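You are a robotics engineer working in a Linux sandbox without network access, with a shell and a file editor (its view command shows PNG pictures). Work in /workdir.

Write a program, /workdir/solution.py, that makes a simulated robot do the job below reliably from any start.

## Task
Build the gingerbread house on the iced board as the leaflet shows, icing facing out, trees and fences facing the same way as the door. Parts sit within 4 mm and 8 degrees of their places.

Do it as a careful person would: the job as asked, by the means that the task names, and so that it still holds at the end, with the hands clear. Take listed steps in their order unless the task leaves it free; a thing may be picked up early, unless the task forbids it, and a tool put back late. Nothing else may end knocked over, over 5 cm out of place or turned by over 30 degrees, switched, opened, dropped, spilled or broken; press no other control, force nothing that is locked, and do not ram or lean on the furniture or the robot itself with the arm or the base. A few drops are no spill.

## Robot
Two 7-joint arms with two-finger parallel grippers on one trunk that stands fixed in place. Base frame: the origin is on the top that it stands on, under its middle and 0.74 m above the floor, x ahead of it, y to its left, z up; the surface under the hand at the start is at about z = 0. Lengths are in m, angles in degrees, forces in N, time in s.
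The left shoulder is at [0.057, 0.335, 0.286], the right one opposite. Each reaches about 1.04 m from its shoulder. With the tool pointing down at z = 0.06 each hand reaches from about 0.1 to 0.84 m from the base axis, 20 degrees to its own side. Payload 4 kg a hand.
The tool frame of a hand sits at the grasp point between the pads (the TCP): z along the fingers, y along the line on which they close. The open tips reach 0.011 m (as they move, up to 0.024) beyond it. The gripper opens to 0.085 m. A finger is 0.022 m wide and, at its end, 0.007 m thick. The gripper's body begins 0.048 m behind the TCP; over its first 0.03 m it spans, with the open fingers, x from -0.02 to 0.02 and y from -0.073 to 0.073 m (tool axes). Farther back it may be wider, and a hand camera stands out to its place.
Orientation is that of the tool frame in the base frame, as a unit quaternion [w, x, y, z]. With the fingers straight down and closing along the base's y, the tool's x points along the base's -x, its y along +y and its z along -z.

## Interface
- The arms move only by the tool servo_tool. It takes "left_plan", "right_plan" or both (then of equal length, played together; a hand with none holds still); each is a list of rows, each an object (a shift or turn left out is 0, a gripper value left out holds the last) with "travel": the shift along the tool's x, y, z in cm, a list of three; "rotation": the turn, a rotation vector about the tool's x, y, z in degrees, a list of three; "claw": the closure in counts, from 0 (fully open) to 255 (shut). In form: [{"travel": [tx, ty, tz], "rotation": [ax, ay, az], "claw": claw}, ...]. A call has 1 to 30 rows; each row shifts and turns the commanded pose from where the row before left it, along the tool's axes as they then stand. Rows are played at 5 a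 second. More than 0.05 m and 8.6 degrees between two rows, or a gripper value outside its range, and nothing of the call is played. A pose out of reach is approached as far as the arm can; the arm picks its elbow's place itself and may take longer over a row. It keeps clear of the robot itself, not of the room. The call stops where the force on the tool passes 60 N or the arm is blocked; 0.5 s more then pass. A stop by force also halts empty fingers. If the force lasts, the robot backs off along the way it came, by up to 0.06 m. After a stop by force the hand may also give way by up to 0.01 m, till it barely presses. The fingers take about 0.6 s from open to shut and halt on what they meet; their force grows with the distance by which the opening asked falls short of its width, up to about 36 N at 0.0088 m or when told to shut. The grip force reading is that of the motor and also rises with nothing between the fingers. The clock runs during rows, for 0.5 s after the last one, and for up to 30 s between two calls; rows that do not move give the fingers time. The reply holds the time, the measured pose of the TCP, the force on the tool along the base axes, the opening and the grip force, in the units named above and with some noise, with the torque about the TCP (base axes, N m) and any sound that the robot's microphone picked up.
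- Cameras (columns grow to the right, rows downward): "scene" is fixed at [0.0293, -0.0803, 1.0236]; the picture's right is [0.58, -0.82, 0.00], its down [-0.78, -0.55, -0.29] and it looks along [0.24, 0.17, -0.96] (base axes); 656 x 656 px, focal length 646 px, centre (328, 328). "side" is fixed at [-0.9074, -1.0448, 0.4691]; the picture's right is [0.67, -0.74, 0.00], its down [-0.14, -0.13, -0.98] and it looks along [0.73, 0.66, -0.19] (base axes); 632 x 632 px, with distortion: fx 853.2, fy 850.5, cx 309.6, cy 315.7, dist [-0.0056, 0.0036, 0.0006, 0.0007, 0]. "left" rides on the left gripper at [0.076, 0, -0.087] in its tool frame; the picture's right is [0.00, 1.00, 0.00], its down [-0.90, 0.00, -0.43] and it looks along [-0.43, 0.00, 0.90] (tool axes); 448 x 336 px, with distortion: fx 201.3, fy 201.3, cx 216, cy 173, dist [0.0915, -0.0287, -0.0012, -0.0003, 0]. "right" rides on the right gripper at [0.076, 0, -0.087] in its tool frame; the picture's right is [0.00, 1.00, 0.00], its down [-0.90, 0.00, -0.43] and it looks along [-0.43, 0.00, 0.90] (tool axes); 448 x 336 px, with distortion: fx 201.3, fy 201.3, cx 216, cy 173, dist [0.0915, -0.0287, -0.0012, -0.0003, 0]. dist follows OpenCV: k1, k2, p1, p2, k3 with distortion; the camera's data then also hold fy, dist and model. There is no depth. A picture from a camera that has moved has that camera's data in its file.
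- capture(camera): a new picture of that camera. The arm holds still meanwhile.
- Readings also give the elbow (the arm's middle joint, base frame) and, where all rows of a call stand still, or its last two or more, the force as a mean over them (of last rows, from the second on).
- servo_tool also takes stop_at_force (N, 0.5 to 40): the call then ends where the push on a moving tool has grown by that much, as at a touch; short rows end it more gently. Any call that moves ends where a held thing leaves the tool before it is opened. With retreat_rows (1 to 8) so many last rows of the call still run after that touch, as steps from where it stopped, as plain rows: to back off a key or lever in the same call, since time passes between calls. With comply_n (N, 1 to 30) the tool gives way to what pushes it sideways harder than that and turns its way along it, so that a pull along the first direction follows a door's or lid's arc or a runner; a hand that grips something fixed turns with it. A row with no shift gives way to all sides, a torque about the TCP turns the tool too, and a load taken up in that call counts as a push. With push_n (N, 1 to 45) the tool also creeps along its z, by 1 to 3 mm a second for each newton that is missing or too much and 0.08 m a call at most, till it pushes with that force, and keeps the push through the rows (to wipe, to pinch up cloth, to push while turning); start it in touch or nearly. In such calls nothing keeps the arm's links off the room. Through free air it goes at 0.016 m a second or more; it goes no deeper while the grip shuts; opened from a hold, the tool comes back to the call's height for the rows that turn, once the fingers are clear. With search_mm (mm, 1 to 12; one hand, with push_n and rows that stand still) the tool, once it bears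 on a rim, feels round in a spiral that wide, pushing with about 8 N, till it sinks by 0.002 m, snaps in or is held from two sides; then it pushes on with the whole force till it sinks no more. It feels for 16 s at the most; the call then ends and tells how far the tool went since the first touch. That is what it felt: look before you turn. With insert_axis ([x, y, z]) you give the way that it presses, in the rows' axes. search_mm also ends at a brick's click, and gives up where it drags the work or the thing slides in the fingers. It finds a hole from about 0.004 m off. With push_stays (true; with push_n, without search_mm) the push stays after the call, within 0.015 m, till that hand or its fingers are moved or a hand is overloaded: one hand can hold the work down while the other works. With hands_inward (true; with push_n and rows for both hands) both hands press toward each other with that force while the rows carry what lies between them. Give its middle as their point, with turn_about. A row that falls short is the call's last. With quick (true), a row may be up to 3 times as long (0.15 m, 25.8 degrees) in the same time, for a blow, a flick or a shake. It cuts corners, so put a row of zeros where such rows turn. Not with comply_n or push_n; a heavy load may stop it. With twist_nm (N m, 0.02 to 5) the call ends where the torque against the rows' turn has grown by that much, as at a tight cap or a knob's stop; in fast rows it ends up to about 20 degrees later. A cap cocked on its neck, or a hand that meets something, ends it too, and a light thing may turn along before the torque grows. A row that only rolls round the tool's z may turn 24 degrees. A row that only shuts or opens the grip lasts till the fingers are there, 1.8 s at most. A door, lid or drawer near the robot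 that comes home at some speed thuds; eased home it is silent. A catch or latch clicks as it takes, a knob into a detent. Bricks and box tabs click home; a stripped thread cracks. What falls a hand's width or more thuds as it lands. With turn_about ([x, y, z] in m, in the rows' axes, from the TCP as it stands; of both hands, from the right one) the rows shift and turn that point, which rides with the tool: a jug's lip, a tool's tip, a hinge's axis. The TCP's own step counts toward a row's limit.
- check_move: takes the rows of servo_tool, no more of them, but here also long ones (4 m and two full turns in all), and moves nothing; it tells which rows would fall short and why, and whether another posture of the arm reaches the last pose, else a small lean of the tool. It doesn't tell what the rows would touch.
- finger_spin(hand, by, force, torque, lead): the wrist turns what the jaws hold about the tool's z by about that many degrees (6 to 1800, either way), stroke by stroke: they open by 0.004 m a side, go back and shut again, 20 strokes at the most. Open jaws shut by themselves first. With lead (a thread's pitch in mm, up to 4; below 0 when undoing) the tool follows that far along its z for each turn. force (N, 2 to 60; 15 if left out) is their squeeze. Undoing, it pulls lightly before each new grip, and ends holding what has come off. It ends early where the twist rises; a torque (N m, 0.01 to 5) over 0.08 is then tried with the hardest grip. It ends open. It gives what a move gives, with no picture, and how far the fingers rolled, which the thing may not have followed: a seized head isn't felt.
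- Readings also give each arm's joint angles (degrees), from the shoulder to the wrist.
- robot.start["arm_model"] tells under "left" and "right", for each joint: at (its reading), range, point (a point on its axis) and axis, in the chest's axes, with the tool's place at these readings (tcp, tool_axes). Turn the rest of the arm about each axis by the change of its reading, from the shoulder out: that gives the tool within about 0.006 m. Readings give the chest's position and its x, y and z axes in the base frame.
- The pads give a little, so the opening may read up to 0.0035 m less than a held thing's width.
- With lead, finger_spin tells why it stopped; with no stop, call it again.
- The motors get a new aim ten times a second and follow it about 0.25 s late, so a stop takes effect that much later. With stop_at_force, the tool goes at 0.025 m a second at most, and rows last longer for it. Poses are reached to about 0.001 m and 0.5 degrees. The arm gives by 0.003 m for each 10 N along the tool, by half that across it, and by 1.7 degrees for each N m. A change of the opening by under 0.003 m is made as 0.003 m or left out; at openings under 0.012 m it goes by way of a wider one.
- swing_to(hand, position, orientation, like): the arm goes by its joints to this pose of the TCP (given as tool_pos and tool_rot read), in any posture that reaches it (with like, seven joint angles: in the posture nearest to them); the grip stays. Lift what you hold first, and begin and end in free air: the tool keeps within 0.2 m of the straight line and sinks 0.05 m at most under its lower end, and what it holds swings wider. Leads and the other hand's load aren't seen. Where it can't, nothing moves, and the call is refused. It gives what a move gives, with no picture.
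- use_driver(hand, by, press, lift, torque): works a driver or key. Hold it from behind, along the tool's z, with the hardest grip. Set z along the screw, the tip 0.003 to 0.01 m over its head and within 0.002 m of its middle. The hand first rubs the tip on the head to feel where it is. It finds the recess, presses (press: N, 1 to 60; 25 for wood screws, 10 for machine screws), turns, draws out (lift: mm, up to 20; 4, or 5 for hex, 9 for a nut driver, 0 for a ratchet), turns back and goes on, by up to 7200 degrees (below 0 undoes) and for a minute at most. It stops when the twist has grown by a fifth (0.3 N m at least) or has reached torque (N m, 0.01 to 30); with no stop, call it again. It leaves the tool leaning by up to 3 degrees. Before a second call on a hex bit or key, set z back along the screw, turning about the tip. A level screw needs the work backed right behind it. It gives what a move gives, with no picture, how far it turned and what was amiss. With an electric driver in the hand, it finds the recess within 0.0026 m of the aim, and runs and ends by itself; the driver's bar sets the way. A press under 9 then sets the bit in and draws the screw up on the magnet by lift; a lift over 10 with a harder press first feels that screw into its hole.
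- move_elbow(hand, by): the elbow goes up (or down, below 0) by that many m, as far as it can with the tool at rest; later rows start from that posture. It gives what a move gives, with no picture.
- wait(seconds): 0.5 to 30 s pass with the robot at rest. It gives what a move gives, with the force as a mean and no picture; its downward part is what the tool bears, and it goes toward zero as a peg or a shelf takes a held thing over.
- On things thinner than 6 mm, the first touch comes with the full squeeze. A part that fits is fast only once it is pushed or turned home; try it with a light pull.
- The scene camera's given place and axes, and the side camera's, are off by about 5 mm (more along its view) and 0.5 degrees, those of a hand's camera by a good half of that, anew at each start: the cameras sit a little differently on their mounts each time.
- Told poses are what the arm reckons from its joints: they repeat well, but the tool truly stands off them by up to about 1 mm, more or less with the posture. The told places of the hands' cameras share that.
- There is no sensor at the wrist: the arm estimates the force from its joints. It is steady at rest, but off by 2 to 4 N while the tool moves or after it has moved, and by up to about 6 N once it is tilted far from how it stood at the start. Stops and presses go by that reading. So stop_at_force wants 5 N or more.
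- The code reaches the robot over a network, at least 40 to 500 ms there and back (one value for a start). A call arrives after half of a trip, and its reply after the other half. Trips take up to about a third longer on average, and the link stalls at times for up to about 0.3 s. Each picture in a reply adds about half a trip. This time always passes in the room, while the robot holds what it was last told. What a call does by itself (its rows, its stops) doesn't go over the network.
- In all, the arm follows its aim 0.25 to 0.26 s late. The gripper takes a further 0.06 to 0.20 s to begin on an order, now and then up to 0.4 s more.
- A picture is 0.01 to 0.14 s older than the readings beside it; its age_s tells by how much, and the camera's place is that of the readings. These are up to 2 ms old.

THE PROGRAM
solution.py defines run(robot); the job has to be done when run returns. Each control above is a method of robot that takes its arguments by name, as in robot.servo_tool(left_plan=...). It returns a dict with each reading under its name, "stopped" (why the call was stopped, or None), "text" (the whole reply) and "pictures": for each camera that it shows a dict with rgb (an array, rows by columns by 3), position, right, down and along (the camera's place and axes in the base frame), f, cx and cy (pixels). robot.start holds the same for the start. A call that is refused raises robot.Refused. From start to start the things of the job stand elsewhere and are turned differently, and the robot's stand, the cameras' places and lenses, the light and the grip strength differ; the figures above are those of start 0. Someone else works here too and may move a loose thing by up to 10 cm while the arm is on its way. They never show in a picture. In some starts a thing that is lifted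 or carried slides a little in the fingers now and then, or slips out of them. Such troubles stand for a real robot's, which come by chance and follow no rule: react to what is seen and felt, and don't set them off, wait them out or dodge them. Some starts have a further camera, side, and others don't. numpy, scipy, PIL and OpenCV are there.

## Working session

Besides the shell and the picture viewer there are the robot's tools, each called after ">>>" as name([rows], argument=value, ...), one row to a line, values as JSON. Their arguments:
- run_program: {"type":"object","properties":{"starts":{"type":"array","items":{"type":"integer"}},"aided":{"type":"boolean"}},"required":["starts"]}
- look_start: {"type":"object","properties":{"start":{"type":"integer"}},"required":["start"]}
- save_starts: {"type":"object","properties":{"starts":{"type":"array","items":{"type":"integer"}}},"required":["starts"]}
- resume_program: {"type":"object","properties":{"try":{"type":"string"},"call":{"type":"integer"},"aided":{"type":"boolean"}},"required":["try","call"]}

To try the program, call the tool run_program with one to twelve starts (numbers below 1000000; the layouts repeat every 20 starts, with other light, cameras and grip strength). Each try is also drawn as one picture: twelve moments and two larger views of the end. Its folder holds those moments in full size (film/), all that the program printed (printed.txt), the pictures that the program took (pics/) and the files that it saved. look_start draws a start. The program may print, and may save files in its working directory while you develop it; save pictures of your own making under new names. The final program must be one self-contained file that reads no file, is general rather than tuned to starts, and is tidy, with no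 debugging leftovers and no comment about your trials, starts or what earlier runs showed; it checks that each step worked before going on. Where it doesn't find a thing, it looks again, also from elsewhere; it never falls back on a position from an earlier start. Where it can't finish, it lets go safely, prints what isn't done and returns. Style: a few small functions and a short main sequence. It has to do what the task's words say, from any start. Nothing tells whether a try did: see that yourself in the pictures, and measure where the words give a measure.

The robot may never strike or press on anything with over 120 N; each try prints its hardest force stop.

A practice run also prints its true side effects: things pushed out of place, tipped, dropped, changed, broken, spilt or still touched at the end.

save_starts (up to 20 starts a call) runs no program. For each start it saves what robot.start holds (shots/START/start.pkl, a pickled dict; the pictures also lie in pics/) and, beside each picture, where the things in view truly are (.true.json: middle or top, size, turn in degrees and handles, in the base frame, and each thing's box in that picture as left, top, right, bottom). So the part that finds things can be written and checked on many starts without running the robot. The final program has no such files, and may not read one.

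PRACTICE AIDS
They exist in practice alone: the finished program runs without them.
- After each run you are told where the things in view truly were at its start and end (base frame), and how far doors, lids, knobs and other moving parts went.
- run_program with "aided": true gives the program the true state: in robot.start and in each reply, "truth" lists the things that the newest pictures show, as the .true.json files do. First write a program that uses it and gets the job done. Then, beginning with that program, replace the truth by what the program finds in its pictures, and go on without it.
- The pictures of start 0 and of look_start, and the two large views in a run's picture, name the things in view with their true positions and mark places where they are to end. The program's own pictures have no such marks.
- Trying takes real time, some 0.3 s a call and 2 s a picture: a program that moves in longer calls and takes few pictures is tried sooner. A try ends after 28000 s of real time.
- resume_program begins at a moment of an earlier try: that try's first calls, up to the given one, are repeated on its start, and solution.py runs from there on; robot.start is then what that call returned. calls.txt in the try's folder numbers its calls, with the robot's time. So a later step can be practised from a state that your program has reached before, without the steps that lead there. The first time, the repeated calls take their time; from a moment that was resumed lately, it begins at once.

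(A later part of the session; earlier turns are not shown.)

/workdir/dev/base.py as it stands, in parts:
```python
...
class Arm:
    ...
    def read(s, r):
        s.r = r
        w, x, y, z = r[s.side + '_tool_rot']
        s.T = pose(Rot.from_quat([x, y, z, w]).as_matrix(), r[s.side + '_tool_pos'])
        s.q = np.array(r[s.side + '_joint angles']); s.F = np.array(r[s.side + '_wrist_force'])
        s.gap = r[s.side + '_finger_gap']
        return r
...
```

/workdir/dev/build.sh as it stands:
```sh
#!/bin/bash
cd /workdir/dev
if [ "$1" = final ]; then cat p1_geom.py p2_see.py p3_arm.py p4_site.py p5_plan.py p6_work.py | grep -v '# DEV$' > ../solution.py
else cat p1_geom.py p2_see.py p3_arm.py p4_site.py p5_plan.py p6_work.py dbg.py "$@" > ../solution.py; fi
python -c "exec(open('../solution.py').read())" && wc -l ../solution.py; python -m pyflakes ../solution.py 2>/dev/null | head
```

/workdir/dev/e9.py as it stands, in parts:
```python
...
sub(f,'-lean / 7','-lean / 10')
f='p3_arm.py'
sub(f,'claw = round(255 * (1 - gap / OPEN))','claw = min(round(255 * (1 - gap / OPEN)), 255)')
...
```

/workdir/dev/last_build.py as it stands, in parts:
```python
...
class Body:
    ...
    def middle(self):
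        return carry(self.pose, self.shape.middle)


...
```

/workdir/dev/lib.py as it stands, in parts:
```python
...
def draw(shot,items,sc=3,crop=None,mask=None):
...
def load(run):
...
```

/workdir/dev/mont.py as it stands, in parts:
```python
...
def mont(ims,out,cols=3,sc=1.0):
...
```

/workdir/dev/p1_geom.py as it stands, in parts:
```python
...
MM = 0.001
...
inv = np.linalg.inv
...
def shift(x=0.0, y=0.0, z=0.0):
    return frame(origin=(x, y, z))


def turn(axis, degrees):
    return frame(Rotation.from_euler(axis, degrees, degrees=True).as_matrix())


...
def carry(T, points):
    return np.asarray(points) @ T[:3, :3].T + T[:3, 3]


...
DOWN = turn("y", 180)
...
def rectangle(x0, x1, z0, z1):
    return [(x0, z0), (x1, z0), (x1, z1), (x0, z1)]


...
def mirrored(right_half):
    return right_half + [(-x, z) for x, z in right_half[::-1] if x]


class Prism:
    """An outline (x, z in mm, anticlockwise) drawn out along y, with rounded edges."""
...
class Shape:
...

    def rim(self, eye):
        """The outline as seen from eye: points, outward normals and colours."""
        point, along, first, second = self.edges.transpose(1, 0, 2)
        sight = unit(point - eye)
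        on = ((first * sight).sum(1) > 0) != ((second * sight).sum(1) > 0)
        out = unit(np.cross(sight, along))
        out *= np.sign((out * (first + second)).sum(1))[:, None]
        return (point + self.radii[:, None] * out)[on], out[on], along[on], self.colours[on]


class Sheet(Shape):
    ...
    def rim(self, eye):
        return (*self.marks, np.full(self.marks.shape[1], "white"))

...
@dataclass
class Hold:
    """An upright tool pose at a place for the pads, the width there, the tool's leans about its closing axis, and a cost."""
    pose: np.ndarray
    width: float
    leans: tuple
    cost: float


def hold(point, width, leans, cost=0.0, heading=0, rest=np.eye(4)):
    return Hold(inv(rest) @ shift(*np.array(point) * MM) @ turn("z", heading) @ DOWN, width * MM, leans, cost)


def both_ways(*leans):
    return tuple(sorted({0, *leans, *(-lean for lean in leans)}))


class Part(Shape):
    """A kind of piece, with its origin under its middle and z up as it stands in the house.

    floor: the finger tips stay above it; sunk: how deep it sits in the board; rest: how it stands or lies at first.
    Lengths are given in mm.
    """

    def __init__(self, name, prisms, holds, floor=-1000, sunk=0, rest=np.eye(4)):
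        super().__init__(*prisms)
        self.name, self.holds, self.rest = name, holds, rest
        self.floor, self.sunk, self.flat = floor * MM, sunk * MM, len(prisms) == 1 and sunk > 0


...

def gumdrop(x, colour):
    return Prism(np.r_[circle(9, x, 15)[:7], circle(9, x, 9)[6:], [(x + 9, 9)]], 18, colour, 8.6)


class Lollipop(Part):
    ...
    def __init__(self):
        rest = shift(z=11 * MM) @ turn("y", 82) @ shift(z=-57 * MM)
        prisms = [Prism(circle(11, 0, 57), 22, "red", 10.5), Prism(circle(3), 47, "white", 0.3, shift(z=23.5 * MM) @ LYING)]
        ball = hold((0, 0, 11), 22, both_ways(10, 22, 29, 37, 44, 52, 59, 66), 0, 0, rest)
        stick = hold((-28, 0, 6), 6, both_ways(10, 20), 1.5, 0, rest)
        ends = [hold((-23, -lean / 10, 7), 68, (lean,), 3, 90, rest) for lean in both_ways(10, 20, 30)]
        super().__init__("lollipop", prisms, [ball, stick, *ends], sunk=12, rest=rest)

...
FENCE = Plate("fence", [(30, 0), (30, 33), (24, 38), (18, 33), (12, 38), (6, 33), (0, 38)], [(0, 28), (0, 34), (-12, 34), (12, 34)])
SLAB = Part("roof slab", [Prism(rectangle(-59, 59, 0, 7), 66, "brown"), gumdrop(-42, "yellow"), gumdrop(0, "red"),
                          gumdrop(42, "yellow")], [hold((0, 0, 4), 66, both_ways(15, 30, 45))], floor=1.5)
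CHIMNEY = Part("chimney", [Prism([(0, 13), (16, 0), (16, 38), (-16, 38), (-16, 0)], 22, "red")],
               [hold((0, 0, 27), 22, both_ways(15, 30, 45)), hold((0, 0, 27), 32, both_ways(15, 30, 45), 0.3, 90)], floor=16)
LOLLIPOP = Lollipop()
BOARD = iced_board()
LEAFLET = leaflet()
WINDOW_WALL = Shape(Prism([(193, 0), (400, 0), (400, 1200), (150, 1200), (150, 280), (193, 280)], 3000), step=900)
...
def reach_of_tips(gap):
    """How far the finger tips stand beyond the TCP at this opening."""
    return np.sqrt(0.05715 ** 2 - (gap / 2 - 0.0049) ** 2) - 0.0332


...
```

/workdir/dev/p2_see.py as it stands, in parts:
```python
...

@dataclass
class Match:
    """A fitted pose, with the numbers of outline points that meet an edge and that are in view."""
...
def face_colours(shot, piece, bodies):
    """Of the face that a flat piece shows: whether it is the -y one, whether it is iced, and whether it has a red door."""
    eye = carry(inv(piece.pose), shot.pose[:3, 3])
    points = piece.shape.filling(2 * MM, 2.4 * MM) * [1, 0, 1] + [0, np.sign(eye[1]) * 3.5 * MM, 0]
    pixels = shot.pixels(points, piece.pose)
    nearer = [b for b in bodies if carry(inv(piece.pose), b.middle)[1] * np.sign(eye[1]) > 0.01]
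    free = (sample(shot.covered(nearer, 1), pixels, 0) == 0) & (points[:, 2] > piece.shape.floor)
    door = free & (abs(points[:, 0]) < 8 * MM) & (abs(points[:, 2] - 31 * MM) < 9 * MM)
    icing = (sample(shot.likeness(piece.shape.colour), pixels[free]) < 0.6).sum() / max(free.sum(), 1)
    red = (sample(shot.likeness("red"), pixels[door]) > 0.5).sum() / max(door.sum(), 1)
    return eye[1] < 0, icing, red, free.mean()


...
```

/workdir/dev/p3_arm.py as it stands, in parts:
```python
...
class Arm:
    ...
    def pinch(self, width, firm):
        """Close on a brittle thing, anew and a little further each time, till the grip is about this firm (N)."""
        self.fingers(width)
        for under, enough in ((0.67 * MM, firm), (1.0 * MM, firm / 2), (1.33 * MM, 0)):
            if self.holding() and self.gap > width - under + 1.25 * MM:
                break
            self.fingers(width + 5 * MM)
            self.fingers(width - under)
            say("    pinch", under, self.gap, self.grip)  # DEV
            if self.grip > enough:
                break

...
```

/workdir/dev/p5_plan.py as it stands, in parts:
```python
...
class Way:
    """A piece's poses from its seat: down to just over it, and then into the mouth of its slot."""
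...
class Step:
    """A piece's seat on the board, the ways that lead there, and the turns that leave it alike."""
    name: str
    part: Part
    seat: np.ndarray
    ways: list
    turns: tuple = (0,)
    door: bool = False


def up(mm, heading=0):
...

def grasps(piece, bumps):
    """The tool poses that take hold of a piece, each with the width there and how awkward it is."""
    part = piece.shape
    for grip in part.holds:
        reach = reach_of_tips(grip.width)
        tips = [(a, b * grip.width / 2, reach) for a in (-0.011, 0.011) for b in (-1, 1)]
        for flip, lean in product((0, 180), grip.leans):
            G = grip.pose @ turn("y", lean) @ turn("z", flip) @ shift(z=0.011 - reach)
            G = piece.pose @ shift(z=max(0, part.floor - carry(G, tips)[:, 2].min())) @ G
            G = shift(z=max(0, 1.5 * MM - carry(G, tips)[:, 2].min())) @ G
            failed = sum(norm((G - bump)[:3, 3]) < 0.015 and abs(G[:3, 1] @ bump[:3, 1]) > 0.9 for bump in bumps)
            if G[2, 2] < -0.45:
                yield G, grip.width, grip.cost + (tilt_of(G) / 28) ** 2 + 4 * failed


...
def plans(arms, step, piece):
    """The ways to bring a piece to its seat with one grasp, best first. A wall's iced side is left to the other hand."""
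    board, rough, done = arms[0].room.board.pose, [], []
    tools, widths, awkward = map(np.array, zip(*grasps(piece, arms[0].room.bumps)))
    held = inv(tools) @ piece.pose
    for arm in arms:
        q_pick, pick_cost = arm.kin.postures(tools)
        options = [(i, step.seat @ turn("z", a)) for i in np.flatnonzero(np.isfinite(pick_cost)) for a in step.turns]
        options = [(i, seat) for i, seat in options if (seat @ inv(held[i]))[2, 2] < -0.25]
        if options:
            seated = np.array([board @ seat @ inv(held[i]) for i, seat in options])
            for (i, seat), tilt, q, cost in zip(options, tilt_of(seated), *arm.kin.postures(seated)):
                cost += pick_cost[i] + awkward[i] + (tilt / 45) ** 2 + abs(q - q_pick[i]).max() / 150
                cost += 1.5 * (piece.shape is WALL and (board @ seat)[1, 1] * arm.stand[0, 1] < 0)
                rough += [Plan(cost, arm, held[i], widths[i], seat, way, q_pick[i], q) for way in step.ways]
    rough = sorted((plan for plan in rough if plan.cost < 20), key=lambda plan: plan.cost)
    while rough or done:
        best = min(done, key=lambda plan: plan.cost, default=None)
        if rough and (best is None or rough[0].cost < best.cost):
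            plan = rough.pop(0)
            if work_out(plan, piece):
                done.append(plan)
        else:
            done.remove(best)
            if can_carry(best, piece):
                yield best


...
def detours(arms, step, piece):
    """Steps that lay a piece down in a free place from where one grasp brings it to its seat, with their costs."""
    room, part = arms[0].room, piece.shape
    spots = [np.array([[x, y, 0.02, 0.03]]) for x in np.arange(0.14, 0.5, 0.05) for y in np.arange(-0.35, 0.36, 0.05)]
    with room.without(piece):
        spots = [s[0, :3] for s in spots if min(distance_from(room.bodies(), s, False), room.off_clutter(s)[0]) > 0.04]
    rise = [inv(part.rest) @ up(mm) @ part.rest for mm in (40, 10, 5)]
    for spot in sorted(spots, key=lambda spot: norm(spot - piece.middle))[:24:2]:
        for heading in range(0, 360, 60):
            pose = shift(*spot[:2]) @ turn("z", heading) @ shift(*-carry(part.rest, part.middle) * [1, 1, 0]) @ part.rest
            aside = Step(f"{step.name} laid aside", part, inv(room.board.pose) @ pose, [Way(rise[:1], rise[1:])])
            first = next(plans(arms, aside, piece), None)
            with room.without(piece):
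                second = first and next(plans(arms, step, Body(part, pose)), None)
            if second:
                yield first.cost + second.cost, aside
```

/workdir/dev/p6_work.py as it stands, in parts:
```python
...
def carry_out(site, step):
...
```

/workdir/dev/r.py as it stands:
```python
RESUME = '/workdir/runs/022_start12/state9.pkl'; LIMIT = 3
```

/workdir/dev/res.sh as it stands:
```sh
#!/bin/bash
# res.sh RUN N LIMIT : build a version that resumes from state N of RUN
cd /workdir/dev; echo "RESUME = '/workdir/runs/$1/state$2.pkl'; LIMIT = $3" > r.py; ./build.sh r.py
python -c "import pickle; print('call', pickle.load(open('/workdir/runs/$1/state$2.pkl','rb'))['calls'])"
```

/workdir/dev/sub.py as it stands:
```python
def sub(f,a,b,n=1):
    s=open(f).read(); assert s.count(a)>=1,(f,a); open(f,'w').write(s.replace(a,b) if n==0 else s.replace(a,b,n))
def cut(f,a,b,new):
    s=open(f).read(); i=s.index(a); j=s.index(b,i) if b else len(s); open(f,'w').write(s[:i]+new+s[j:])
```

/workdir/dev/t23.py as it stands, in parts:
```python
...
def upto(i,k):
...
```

```bash
cd /workdir/runs; grep -n -B12 -A12 '#396' 026_start30/say.txt | grep -v '  board \[' | cut -c1-170 | head -34; grep '  board \[' 026_start30/say.txt | awk '{gsub(/\[/," ");print $1,$5,$6}' | awk '($2>0.9||$2<-0.9||$3>0.9||$3<-0.9)' | tr '\n' ';'
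```

```text
231- 885 #382 p95     pinch 0.00133 0.0069 19.5
232- 885 #382 p95     [shut] [0.  0.1 0.1] ypr [-0.1  0.1  0.1] F=[-0.4, -0.4, -0.1] gap=6.9 grip=19.5
233- 887 #383 p95     [lifted] [-0.3 -0.1 -0.1] ypr [-0.1  0.1  0.1] F=[-0.3, 0.0, -1.2] gap=6.9 grip=20.0
234- 895 #386 p95     [entry] [ 0.1 -0.   0.4] ypr [0.1 0.2 0. ] F=[0.4, -0.6, 1.0] gap=6.9 grip=20.2
235- 905 #388 p95   watch doubt 0.93 [0.19 0.14 0.11] [-28.  51. -59.  86.   6.  62. -95.]
237- 905 #390 p97   regard tree [ 0.  -0.8  0.9] ypr [-0.  -0.1 -0. ] 74/96 err [-1.1  0.8  0.1] tilt 13
238- 905 #390 p97     at [ 2.  -1.  40.6] ypr [ -0.2 -13.3   0.1] F [0.4, -0.6, 1.0] grip 20.2
240- 909 #393 p99   regard tree [-0.4 -0.6 -0.5] ypr [-0.   0.2  0. ] 75/97 err [-1.2  0.9  0.1] tilt 13
241- 909 #393 p99     at [ 2.1 -0.  18.5] ypr [ -0.2 -13.1   0.1] F [1.3, -1.0, 0.0] grip 19.7
242- 913 #395 p99     [poised] [-0.1  0.3  0.3] ypr [ 0.1  0.1 -0.1] F=[0.2, 0.6, -0.3] gap=6.9 grip=19.6
243: 916 #396 p99   !! right stopped in row 12 (right hand): the force on the tool changed by as much as was asked; the commanded pose now lies on the row's line, as far 
244: 916 #396 p99     [in] [ 0. -0.  0.] ypr [0. 0. 0.] F=[0.2, -2.6, -0.6] gap=6.9 grip=20.0
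246- 916 #398 p101   regard tree [ 0.3 -0.6 -0.3] ypr [-0. -1.  0.] 64/78 err [-0.6  0.6  0. ] tilt 5
247- 916 #398 p101     at [-0.2  0.7  8.7] ypr [-0.3 -5.5  0.1] F [0.2, -2.6, -0.6] grip 20.0
248- 920 #399 p101     [seated] [-1.5  0.6  0.5] ypr [-0.5 -0.9 -0.1] F=[0.9, -1.0, -0.6] gap=6.9 grip=20.0
250- 920 #401 p103   regard tree [ 0.1 -0.3 -0.7] ypr [-0.  1.  0.] 54/67 err [-0.9  0.5 -0.7] tilt 1
251- 920 #401 p103     at [-0.9 -0.3 -1.1] ypr [0.5 1.9 0. ] F [0.9, -1.0, -0.6] grip 20.0
253- 925 #405 p105   regard tree [ 0.1  0.1 -0.8] ypr [-0.9 -1.2  0.8] 105/125 err [-1.3  0.2 -0.4] tilt 0
254- 925 #405 p105   PLACED left tree 2.0 mm 1.1 deg [-0.9  0.2 -1.9] ypr [-0.3  0.7  0.8]
255- 925 #405 p105   TRUE ga[0 0 1]/0 ga[ 0 -1  1]/0 wa[ 0 -1  0]/0 wa[-1 -1  0]/0 ro[0 1 0]/40 ro[ 0 -2  0]/40 ch[-2 -1  0]/0 tr[0 1 0]/0
256- 925 #405 p105 STEP right tree
392 -1.2 -0.4;500 -0.4 1.;570 -1.1 -0.8;730 1.2 -0.8;808 -1.7 -1.1;920 -1.4 0.2;1007 1.1 1.2;1128 -1.1 -1.4;1245 1.2 1.7;1444 -1.1 -0.1;
```

```bash
cd /workdir/dev; cat > e12.py <<'E'
from sub import *
f='p1_geom.py'
cut(f,'@dataclass\nclass Hold:','def both_ways','''class Hold:
    """An upright tool pose at a place for the pads, the width there, and the tool's leans about its closing axis.

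    The finger tips stay above floor. Lengths are given in mm, and the place is that on the piece posed as in rest.
    """

    def __init__(self, place, width, leans, floor=-1000, cost=0.0, heading=0, rest=np.eye(4)):
        self.pose = inv(rest) @ shift(*np.array(place) * MM) @ turn("z", heading) @ DOWN
        self.width, self.leans, self.floor, self.cost = width * MM, leans, floor * MM, cost


''')
cut(f,'    floor: the finger tips stay above it; sunk','def gumdrop','''    makeshifts: holds that only serve to lay it elsewhere; sunk: how deep (mm) it sits in the board; rest: how it
    stands or lies at first.
    """

    def __init__(self, name, prisms, holds, makeshifts=(), sunk=0, rest=np.eye(4)):
        super().__init__(*prisms)
        self.name, self.holds, self.makeshifts, self.rest = name, holds, list(makeshifts), rest
        self.sunk, self.flat = sunk * MM, len(prisms) == 1 and sunk > 0


class Plate(Part):
    """A flat biscuit that stands in a rack, with its icing toward -y."""

    def __init__(self, name, right_half, places, colour="brown"):
        holds = [Hold((x, 0, z), 7, both_ways(8, 16, 30), 15, 0.3 * rank) for rank, (x, z) in enumerate(places)]
        super().__init__(name, [Prism(mirrored(right_half), 7, colour)], holds, sunk=12, rest=shift(z=6 * MM))


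''')
cut(f,'        ball = hold(','    def rim(self, eye):\n        centre','''        ball = Hold((0, 0, 11), 22, both_ways(10, 22, 29, 37, 44, 52, 59, 66), rest=rest)
        stick = Hold((-28, 0, 6), 6, both_ways(10, 20), cost=1.5, rest=rest)
        ends = [Hold((-23, -lean / 10, 7), 68, [lean], cost=3, heading=90, rest=rest) for lean in both_ways(10, 20, 30)]
        super().__init__("lollipop", prisms, [ball], [stick, *ends], 12, rest)

''')
cut(f,'SLAB = Part(','LOLLIPOP = ','''SLAB = Part("roof slab",
            [Prism(rectangle(-59, 59, 0, 7), 66, "brown"), gumdrop(-42, "yellow"), gumdrop(0, "red"), gumdrop(42, "yellow")],
            [Hold((0, 0, 4), 66, both_ways(15, 30, 45), 1.5)],
            [Hold((0, 0, 8), 18, both_ways(12, 24), 8.5, 2, heading) for heading in (0, 45, 90, 135)])
CHIMNEY = Part("chimney", [Prism([(0, 13), (16, 0), (16, 38), (-16, 38), (-16, 0)], 22, "red")],
               [Hold((0, 0, 27), 22, both_ways(15, 30, 45), 16), Hold((0, 0, 27), 32, both_ways(15, 30, 45), 16, 0.3, 90)])
''')
sub('p2_see.py','(points[:, 2] > piece.shape.floor)','(points[:, 2] > piece.shape.sunk + 3 * MM)')
f='p5_plan.py'
sub(f,'''def grasps(piece, bumps):
    """The tool poses that take hold of a piece, each with the width there and how awkward it is."""
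    part = piece.shape
    for grip in part.holds:''','''def grasps(piece, holds, bumps):
    """The tool poses that take these holds of a piece, each with the width there and how awkward it is."""
    for grip in holds:''')
sub(f,'part.floor - carry','grip.floor - carry')
sub(f,'''    tools, widths, awkward = map(np.array, zip(*grasps(piece, arms[0].room.bumps)))''','''    holds = piece.shape.holds + piece.shape.makeshifts * step.aside
    tools, widths, awkward = map(np.array, zip(*grasps(piece, holds, arms[0].room.bumps)))''')
sub(f,'''    door: bool = False
''','''    door: bool = False
    aside: bool = False
''')
sub(f,'[Way(rise[:1], rise[1:])])','[Way(rise[:1], rise[1:])], aside=True)')
E
python e12.py; ./build.sh; cat > t34.py <<'E'
exec(open('/workdir/dev/t23.py').read())
site,step,piece=upto(9,5); room=site.room
piece.pose=shift(.117,.257)@turn('z',45)
for G,w,c in grasps(piece,SLAB.makeshifts[2:3],[]): print(carry(inv(piece.pose)@G,[(a,0,reach_of_tips(w)) for a in (-.011,.011)]).ravel()*1000)
t=time.time()
try: carry_out(site,step)
except Trouble as e: print(e)
for n in NOTES: print('  ',n[:200]) if 'plan' in n or 'watch' in n else 0
print(time.time()-t)
E
OMP_NUM_THREADS=1 python t34.py
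```

```text
1903 ../solution.py
[ 0.   14.52 17.45 -0.   -5.57  8.5 ]
[ 0.   13.05 13.07 -0.   -8.47  8.5 ]
[  0.   11.    8.5  -0.  -11.    8.5]
[  0.     8.47   8.5   -0.   -13.05  13.07]
[  0.     5.57   8.5   -0.   -14.52  17.45]
[ 0.   -5.57  8.5   0.   14.52 17.45]
[ 0.   -8.47  8.5   0.   13.05 13.07]
[ -0.  -11.    8.5   0.   11.    8.5]
[ -0.   -13.05  13.07  -0.     8.47   8.5 ]
[ -0.   -14.52  17.45  -0.     5.57   8.5 ]
  lookouts 60 [np.float64(0.4), np.float64(0.4), np.float64(0.4), np.float64(0.4), np.float64(0.4)] worker [ 0.42 -0.19  0.13] [-39.  40. -43. 121. -26.  32.  25.] watcher [-63.   3.  -0. 113.   0.  64.  63.]
     plan right cost 3.7 tilt 24 [ 9.36  0.   33.84] ypr [-90.   0. 156.] [  64.   47.  -14.   91.  -20.   33. -103.] [ 59.  45. -14.  93. -22.  41. -82.]
     plan right cost 4.3 tilt 0 [ 0.    0.   18.06] ypr [180.   0. 180.] [ 65.  50. -29.  85.  28.  52. 137.] [-39.  40. -43. 121. -26.  32.  25.]
     watch doubt 0.38 [-0.05  0.16  0.11] [ 12.  37. -16. 116. -64.  35. 138.]
43.79344463348389
```

```bash
cd /workdir/runs; cat 02[2-6]*/say.txt | grep '\[shut\]' | sed 's/.*gap=//; s/grip=//' | awk '{w=($1<10)?"plate":(($1>60)?"slab":"22-32"); b=($2<2)?"<2":(($2<5)?"2-5":(($2<10)?"5-10":(($2<15)?"10-15":">15"))); c[w" "b]++} END{for(k in c)print k,c[k]}' | sort; grep -l -i 'crack\|snap' */say.txt */printed.txt 2>/dev/null; grep -h 'pinch' 026_start30/say.txt | cut -c1-60 | head -30; cd ../dev;  ./res.sh 026_start29 5 2
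```

```text
22-32 2-5 5
22-32 <2 2
22-32 >15 9
plate 2-5 55
plate <2 4
plate >15 4
slab 2-5 10
slab 5-10 1
slab <2 7
 137 #62 p20     pinch 0.00067 0.0073 2.1
 248 #104 p32     pinch 0.00067 0.0069 2.9
 251 #106 p32     pinch 0.001 0.0069 2.0
 364 #155 p44     pinch 0.00067 0.0069 1.9
 367 #157 p44     pinch 0.001 0.0069 2.0
 467 #200 p56     pinch 0.00067 0.0069 1.0
 470 #202 p56     pinch 0.001 0.0069 2.5
 613 #255 p71     pinch 0.00067 0.066 1.2
 617 #257 p71     pinch 0.001 0.066 1.4
 706 #297 p79     pinch 0.00067 0.066 1.2
 709 #299 p79     pinch 0.001 0.066 1.8
 785 #337 p87     pinch 0.00067 0.032 2.1
 788 #339 p87     pinch 0.001 0.032 2.1
 879 #378 p95     pinch 0.00067 0.0073 0.0
 882 #380 p95     pinch 0.001 0.0069 0.4
 885 #382 p95     pinch 0.00133 0.0069 19.5
 979 #425 p107     pinch 0.00067 0.0069 1.2
 982 #427 p107     pinch 0.001 0.0069 2.4
1216 #514 p131     pinch 0.00067 0.0073 2.1
1331 #563 p143     pinch 0.00067 0.0069 3.5
1334 #565 p143     pinch 0.001 0.0069 2.8
1904 ../solution.py
call 276
```

>>> resume_program(try="026_start29", call=276, aided=true)

```text
start 29: the program ran to its end; ended at 1135 s after 219 calls; force stops 0; side effects: none; picture: runs/027_start29/film.png
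truly, at the start (base frame, m): iced board middle [0.387, -0.13, 0.009], turned -91.0 degrees; door gable middle [0.483, 0.085, 0.059], turned -89.0 degrees; window gable middle [0.479, 0.225, 0.059], turned -89.0 degrees; gingerbread wall middle [0.419, 0.224, 0.038], turned -89.0 degrees; biscuit tree middle [0.472, -0.303, 0.041], turned -91.0 degrees; biscuit fence middle [0.412, -0.33, 0.025], turned -91.0 degrees; gingerbread wall middle [0.423, 0.084, 0.038], turned -89.0 degrees; biscuit tree middle [0.472, -0.379, 0.041], turned -91.0 degrees; biscuit fence middle [0.411, -0.43, 0.025], turned -91.0 degrees; red lollipop middle [0.196, -0.16, 0.008], turned -175.0 degrees; roof slab middle [0.183, 0.214, 0.012], turned 135.0 degrees; roof slab middle [0.244, 0.025, 0.012], turned -83.0 degrees; biscuit chimney middle [0.128, -0.181, 0.019], turned 90.0 degrees; gingerbread leaflet middle [0.629, -0.13, 0.133], turned -90.0 degrees; biscuit rack middle [0.441, -0.38, 0.009], turned -91.0 degrees; biscuit rack middle [0.451, 0.154, 0.009], turned -89.0 degrees
truly, at the end (base frame, m): iced board middle [0.387, -0.13, 0.009], turned -91.0 degrees; door gable middle [0.377, -0.13, 0.059], turned -91.0 degrees; window gable middle [0.467, -0.131, 0.059], turned 89.0 degrees; gingerbread wall middle [0.422, -0.172, 0.038], turned 0.0 degrees; biscuit tree middle [0.472, -0.303, 0.041], turned -91.0 degrees; biscuit fence middle [0.412, -0.33, 0.025], turned -91.0 degrees; gingerbread wall middle [0.422, -0.089, 0.038], turned 180.0 degrees; biscuit tree middle [0.472, -0.379, 0.041], turned -91.0 degrees; biscuit fence middle [0.411, -0.43, 0.025], turned -91.0 degrees; red lollipop middle [0.196, -0.16, 0.008], turned -175.0 degrees; roof slab middle [0.116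, 0.256, 0.012], turned 135.0 degrees; roof slab middle [0.422, -0.096, 0.098], turned -91.0 degrees; biscuit chimney middle [0.128, -0.181, 0.019], turned 90.0 degrees; piston rod middle [0.275, -0.64, 0.05], turned -90.0 degrees; star disc middle [0.275, -0.568, 0.033], turned -90.0 degrees; parts holder middle [0.275, -0.6, 0.016], turned -90.0 degrees
right roof slab: the roof slab is not where it was
right roof slab: the fingers missed the roof slab
right roof slab: the fingers missed the roof slab
right roof slab: the fingers missed the roof slab
1135 #495 p53 cpu 117
Not done: right roof slab, chimney
```

```bash
cd /workdir/runs; grep -E 'plan|pinch|shut|around|refit' 027_start29/say.txt | cut -c1-170 | head -24; cd ../dev; cat > t30.py <<'E'
exec(open('lib.py').read())
D,S=load('027_start29')
ims=[]
for k in (17,18):
    s=S[k]; b=[b for b in s.room if b.shape is SLAB and b.middle[2]<.05][0]
    ims.append(draw(s,[(SLAB,b.pose)],4,330))
mont(ims,'/workdir/v/a.png',2,1)
E
python t30.py
```

```text
 588 #284 p1   refit roof slab [-0.   0.4  0.2] ypr [-0.  0. -0.] 166/182 err [ 0.6 -0.6  0.6] tilt 0
 588 #284 p1   plan right cost 4.0 tilt 0 [-0.   0.  18.1] ypr [-180.    0. -180.] [ 77.  48.   0.  81.  -0.  50. -32.] [ -27.   35.  -25.  120.  -43.   40. -138.]
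 608 #293 p2   refit roof slab [-3.6 -0.  -0. ] ypr [0.4 0.  0. ] 14/189 err [ 55.  -31.9   0.5] tilt 0
 720 #340 p18   refit roof slab [ 0.  -0.4  0.1] ypr [ 0. -0.  0.] 167/181 err [ 0.6 -0.9  0.3] tilt 0
 720 #340 p18   plan right cost 3.5 tilt 24 [ 9.4  0.  33.8] ypr [-90.  -0. 156.] [  64.   47.  -14.   91.  -20.   33. -102.] [ 59.  45. -14.  93. -22.  41. -82.]
 771 #349 p19   refit roof slab [ 0.7 -0.7  0.3] ypr [ 0.1  0.  -0. ] 149/169 err [ 1.4 -0.7  0.5] tilt 0
 774 #350 p19     [around] [ 0.1 -0.1 -0.2] ypr [-0.2  0.  -0.1] F=[-1.4, 4.3, -1.1] gap=33.9 grip=0.1
 777 #353 p19     pinch 0.00067 0.0173 0.2
 779 #355 p19     pinch 0.001 0.0173 0.4
 781 #357 p19     pinch 0.00133 0.0173 0.2
 781 #357 p19     [shut] [0.2 0.1 0.1] ypr [-0.2  0.  -0.1] F=[-1.5, 4.4, -0.9] gap=17.3 grip=0.2
 900 #406 p35   refit roof slab [-0.1  0.2  0.1] ypr [-0.1  0.  -0. ] 168/180 err [ 0.1 -0.7  0.4] tilt 0
 900 #406 p35   plan right cost 4.1 tilt 24 [ 9.4  0.  33.8] ypr [  90.    0. -156.] [  65.   47.  -14.   91.  -20.   33. -103.] [ 59.  45. -14.  93. -22.  41. -82.]
 949 #415 p36   refit roof slab [-0.5  1.4  0.2] ypr [-0.  -0.1 -0. ] 147/169 err [ 1.4 -1.2  0.6] tilt 0
 951 #416 p36     [around] [0.4 0.3 0.2] ypr [ 0.  -0.2 -0. ] F=[-1.9, 1.9, -1.4] gap=33.9 grip=0.0
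 954 #419 p36     pinch 0.00067 0.0173 0.2
 956 #421 p36     pinch 0.001 0.0173 0.1
 958 #423 p36     pinch 0.00133 0.0173 0.0
 958 #423 p36     [shut] [-0.   0.1 -0.2] ypr [ 0.  -0.2 -0. ] F=[-2.2, 1.3, -0.8] gap=17.3 grip=0.0
1070 #472 p52   refit roof slab [ 0.1 -0.2  0.2] ypr [ 0. -0.  0.] 164/178 err [ 0.  -1.1  0.3] tilt 0
1070 #472 p52   plan right cost 4.1 tilt 24 [ 9.4  0.  33.8] ypr [-90.  -0. 156.] [  64.   47.  -14.   91.  -20.   33. -102.] [ 59.  45. -14.  93. -22.  41. -82.]
1113 #481 p53   refit roof slab [ 0.5 -1.1  0.2] ypr [-0.   0.1 -0. ] 151/169 err [ 1.  -1.4  0.4] tilt 0
1116 #482 p53     [around] [0.2 0.4 0.1] ypr [ 0.1  0.1 -0. ] F=[-3.0, 2.3, -1.1] gap=33.9 grip=0.0
1119 #485 p53     pinch 0.00067 0.0173 0.6
```

View /workdir/v/a.png

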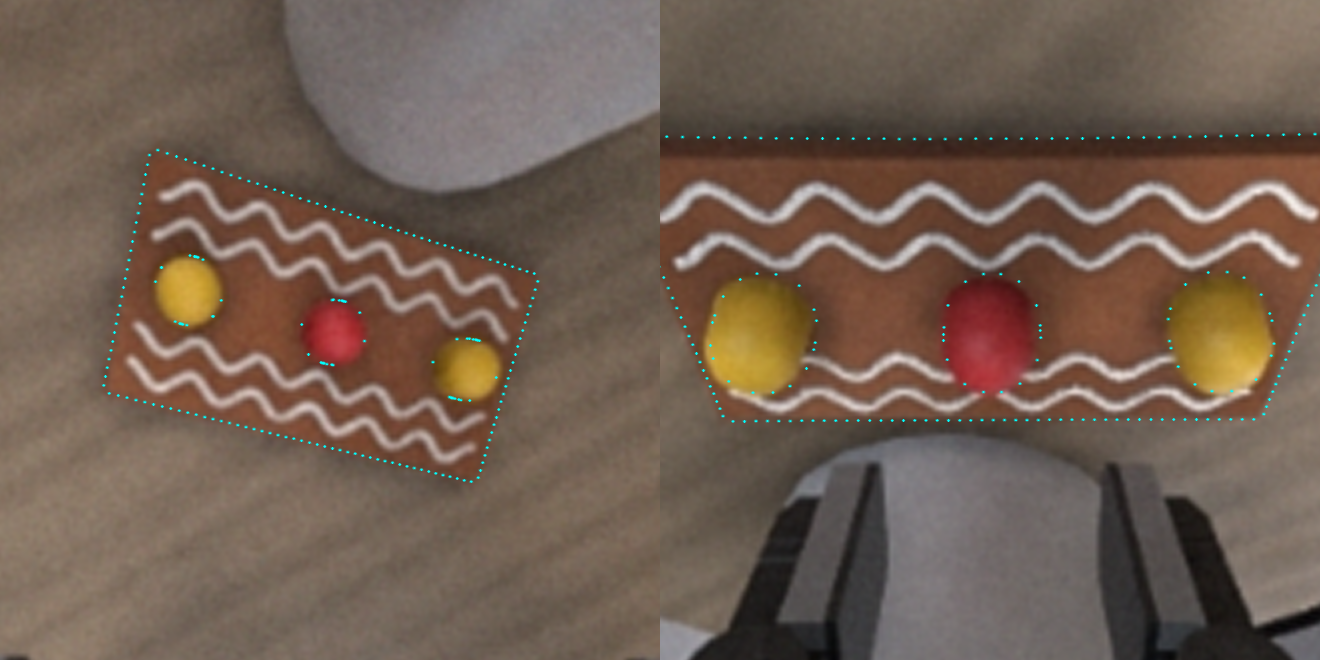

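```bash
cd /workdir/dev; cat > e13.py <<'E'
from sub import *
sub('p1_geom.py','Hold((0, 0, 8), 18,','Hold((0, 0, 8), 17,')
sub('p3_arm.py','for under, enough in ((0.67 * MM, firm), (1.0 * MM, firm / 2), (1.33 * MM, 0)):','for under, enough in zip(np.arange(2, 8) * MM / 3, (firm, firm / 2, 0.8, 0.8, 0.8, 0.8)):')
E
python e13.py; ./res.sh 026_start29 5 2
```

```text
1904 ../solution.py
call 276
```

>>> resume_program(try="026_start29", call=276, aided=true)

```text
start 29: the program ran to its end; ended at 985 s after 193 calls; force stops 0; side effects: none; picture: runs/028_start29/film.png
truly, at the start (base frame, m): iced board middle [0.387, -0.13, 0.009], turned -91.0 degrees; door gable middle [0.483, 0.085, 0.059], turned -89.0 degrees; window gable middle [0.479, 0.225, 0.059], turned -89.0 degrees; gingerbread wall middle [0.419, 0.224, 0.038], turned -89.0 degrees; biscuit tree middle [0.472, -0.303, 0.041], turned -91.0 degrees; biscuit fence middle [0.412, -0.33, 0.025], turned -91.0 degrees; gingerbread wall middle [0.423, 0.084, 0.038], turned -89.0 degrees; biscuit tree middle [0.472, -0.379, 0.041], turned -91.0 degrees; biscuit fence middle [0.411, -0.43, 0.025], turned -91.0 degrees; red lollipop middle [0.196, -0.16, 0.008], turned -175.0 degrees; roof slab middle [0.183, 0.214, 0.012], turned 135.0 degrees; roof slab middle [0.244, 0.025, 0.012], turned -83.0 degrees; biscuit chimney middle [0.128, -0.181, 0.019], turned 90.0 degrees; gingerbread leaflet middle [0.629, -0.13, 0.133], turned -90.0 degrees; biscuit rack middle [0.441, -0.38, 0.009], turned -91.0 degrees; biscuit rack middle [0.451, 0.154, 0.009], turned -89.0 degrees
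truly, at the end (base frame, m): iced board middle [0.387, -0.13, 0.009], turned -91.0 degrees; door gable middle [0.377, -0.129, 0.059], turned -91.0 degrees; window gable middle [0.467, -0.131, 0.059], turned 89.0 degrees; gingerbread wall middle [0.422, -0.172, 0.038], turned 0.0 degrees; biscuit tree middle [0.472, -0.303, 0.041], turned -91.0 degrees; biscuit fence middle [0.412, -0.33, 0.025], turned -91.0 degrees; gingerbread wall middle [0.422, -0.089, 0.038], turned 180.0 degrees; biscuit tree middle [0.472, -0.379, 0.041], turned -91.0 degrees; biscuit fence middle [0.411, -0.43, 0.025], turned -91.0 degrees; red lollipop middle [0.196, -0.16, 0.008], turned -175.0 degrees; roof slab middle [0.422, -0.165, 0.098], turned -91.0 degrees; roof slab middle [0.422, -0.096, 0.098], turned -91.0 degrees; biscuit chimney middle [0.421, -0.13, 0.128], turned 89.0 degrees; piston rod middle [0.275, -0.64, 0.05], turned -90.0 degrees; star disc middle [0.275, -0.568, 0.033], turned -90.0 degrees; parts holder middle [0.275, -0.6, 0.016], turned -90.0 degrees
right roof slab: the roof slab is not where it was
 985 #469 p38 cpu 66
The house is built.
```

```bash
cd /workdir/runs; grep -E 'plan|pinch|shut|lifted|refit|TRUE|TROUBLE' 028_start29/say.txt | cut -c1-150 | head -30
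```

```text
 588 #284 p1   refit roof slab [-0.1 -0.3  0.2] ypr [ 0.  0. -0.] 168/182 err [ 0.2 -0.1  0.6] tilt 0
 588 #284 p1   plan right cost 4.0 tilt 0 [ 0.  -0.  18.1] ypr [180.   0. 180.] [ 77.  49.   0.  81.  -0.  50. -32.] [ -27.   35.  -25.  120.  -43.   
 609 #293 p2   refit roof slab [-3.7 -0.  -0. ] ypr [0.5 0.  0. ] 15/189 err [ 54.9 -31.6   0.5] tilt 0
 609 #293 p2 TROUBLE the roof slab is not where it was
 720 #340 p18   refit roof slab [-0.3  0.1  0.2] ypr [-0.1  0.  -0. ] 163/179 err [ 0.5 -0.6  0.3] tilt 0
 720 #340 p18   plan right cost 3.5 tilt 24 [ 9.4  0.  33.9] ypr [  90.    0. -156.] [  64.   47.  -14.   91.  -20.   33. -102.] [ 59.  45. -14.  93. 
 773 #349 p19   refit roof slab [-0.9  0.7  0.4] ypr [ 0.  -0.   0.1] 150/168 err [ 1.5 -0.4  0.6] tilt 0
 778 #353 p19     pinch 0.0006666666666666666 0.0173 1.9
 778 #353 p19     [shut] [ 0.1 -0.  -0.3] ypr [-0.   0.1 -0.2] F=[-2.4, 2.8, 0.7] gap=17.3 grip=1.9
 780 #354 p19     [lifted] [ 0.6 -0.7 -0.2] ypr [-0.   0.1 -0.2] F=[-1.2, 1.1, -2.7] gap=17.3 grip=1.3
 805 #368 p20   refit roof slab [ 0.5 -1.2  0.2] ypr [-0.2  0.1 -0. ] 163/183 err [-0.4 -1.1  0.5] tilt 0
 805 #368 p20   plan right cost 4.1 tilt 0 [ 0.  -0.  18.1] ypr [  0.   0. 180.] [ 65.  50. -29.  86.  28.  51. 137.] [-39.  40. -43. 120. -26.  33.  
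 831 #377 p21   refit roof slab [-0.   0.2  0.1] ypr [ 0.  -0.  -0.1] 171/190 err [ 0.5 -1.3  0.5] tilt 0
 836 #381 p21     pinch 0.0006666666666666666 0.0659 0.6
 838 #383 p21     pinch 0.001 0.0659 1.9
 838 #383 p21     [shut] [ 0.4 -0.4  0.5] ypr [ 0.   0.  -0.2] F=[1.6, 1.8, 0.7] gap=65.9 grip=1.9
 840 #384 p21     [lifted] [0.4 0.2 0.8] ypr [ 0.   0.  -0.2] F=[0.0, 1.4, -1.8] gap=65.9 grip=2.1
 868 #406 p27   TRUE ga[0 1 1]/0 ga[0 0 1]/0 wa[-1  0  0]/0 wa[1 0 0]/0 ro[-1  1  0]/40 ro[ 1 -1  0]/40
 886 #413 p28   refit chimney [-0.3 -0.6  0. ] ypr [ 1.6 -0.   0. ] 31/54 err [-0.7 -0.2  0.3] tilt 0
 886 #413 p28   plan left cost 0.8 tilt 0 [ 0.   0.  38.9] ypr [ 90.   0. 180.] [ 83.  42.   0.  90.  -0.  48. -82.] [ 52.  43.   1.  65.  -1.  72. -5
 909 #422 p29   refit chimney [-0.  -0.5  0. ] ypr [ 0.4 -0.   0. ] 57/67 err [-0.9 -0.3  0.4] tilt 0
 914 #426 p29     pinch 0.0006666666666666666 0.032 0.8
 916 #428 p29     pinch 0.001 0.032 2.1
 916 #428 p29     [shut] [ 0.5 -0.4 -0.3] ypr [-0.1 -0.2 -0.1] F=[-0.4, 0.2, -0.6] gap=32.0 grip=2.1
 918 #429 p29     [lifted] [-0.1  0.2  0. ] ypr [-0.1 -0.2 -0.2] F=[-0.8, 0.9, -0.2] gap=32.0 grip=1.4
 947 #451 p35   TRUE ga[0 1 1]/0 ga[0 0 1]/0 wa[-1  0  0]/0 wa[1 0 0]/0 ro[-1  1  0]/40 ro[ 1 -1  0]/40 ch[-1  1  0]/0
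```

```bash
cd /workdir/dev; ./build.sh
```

```text
1903 ../solution.py
```

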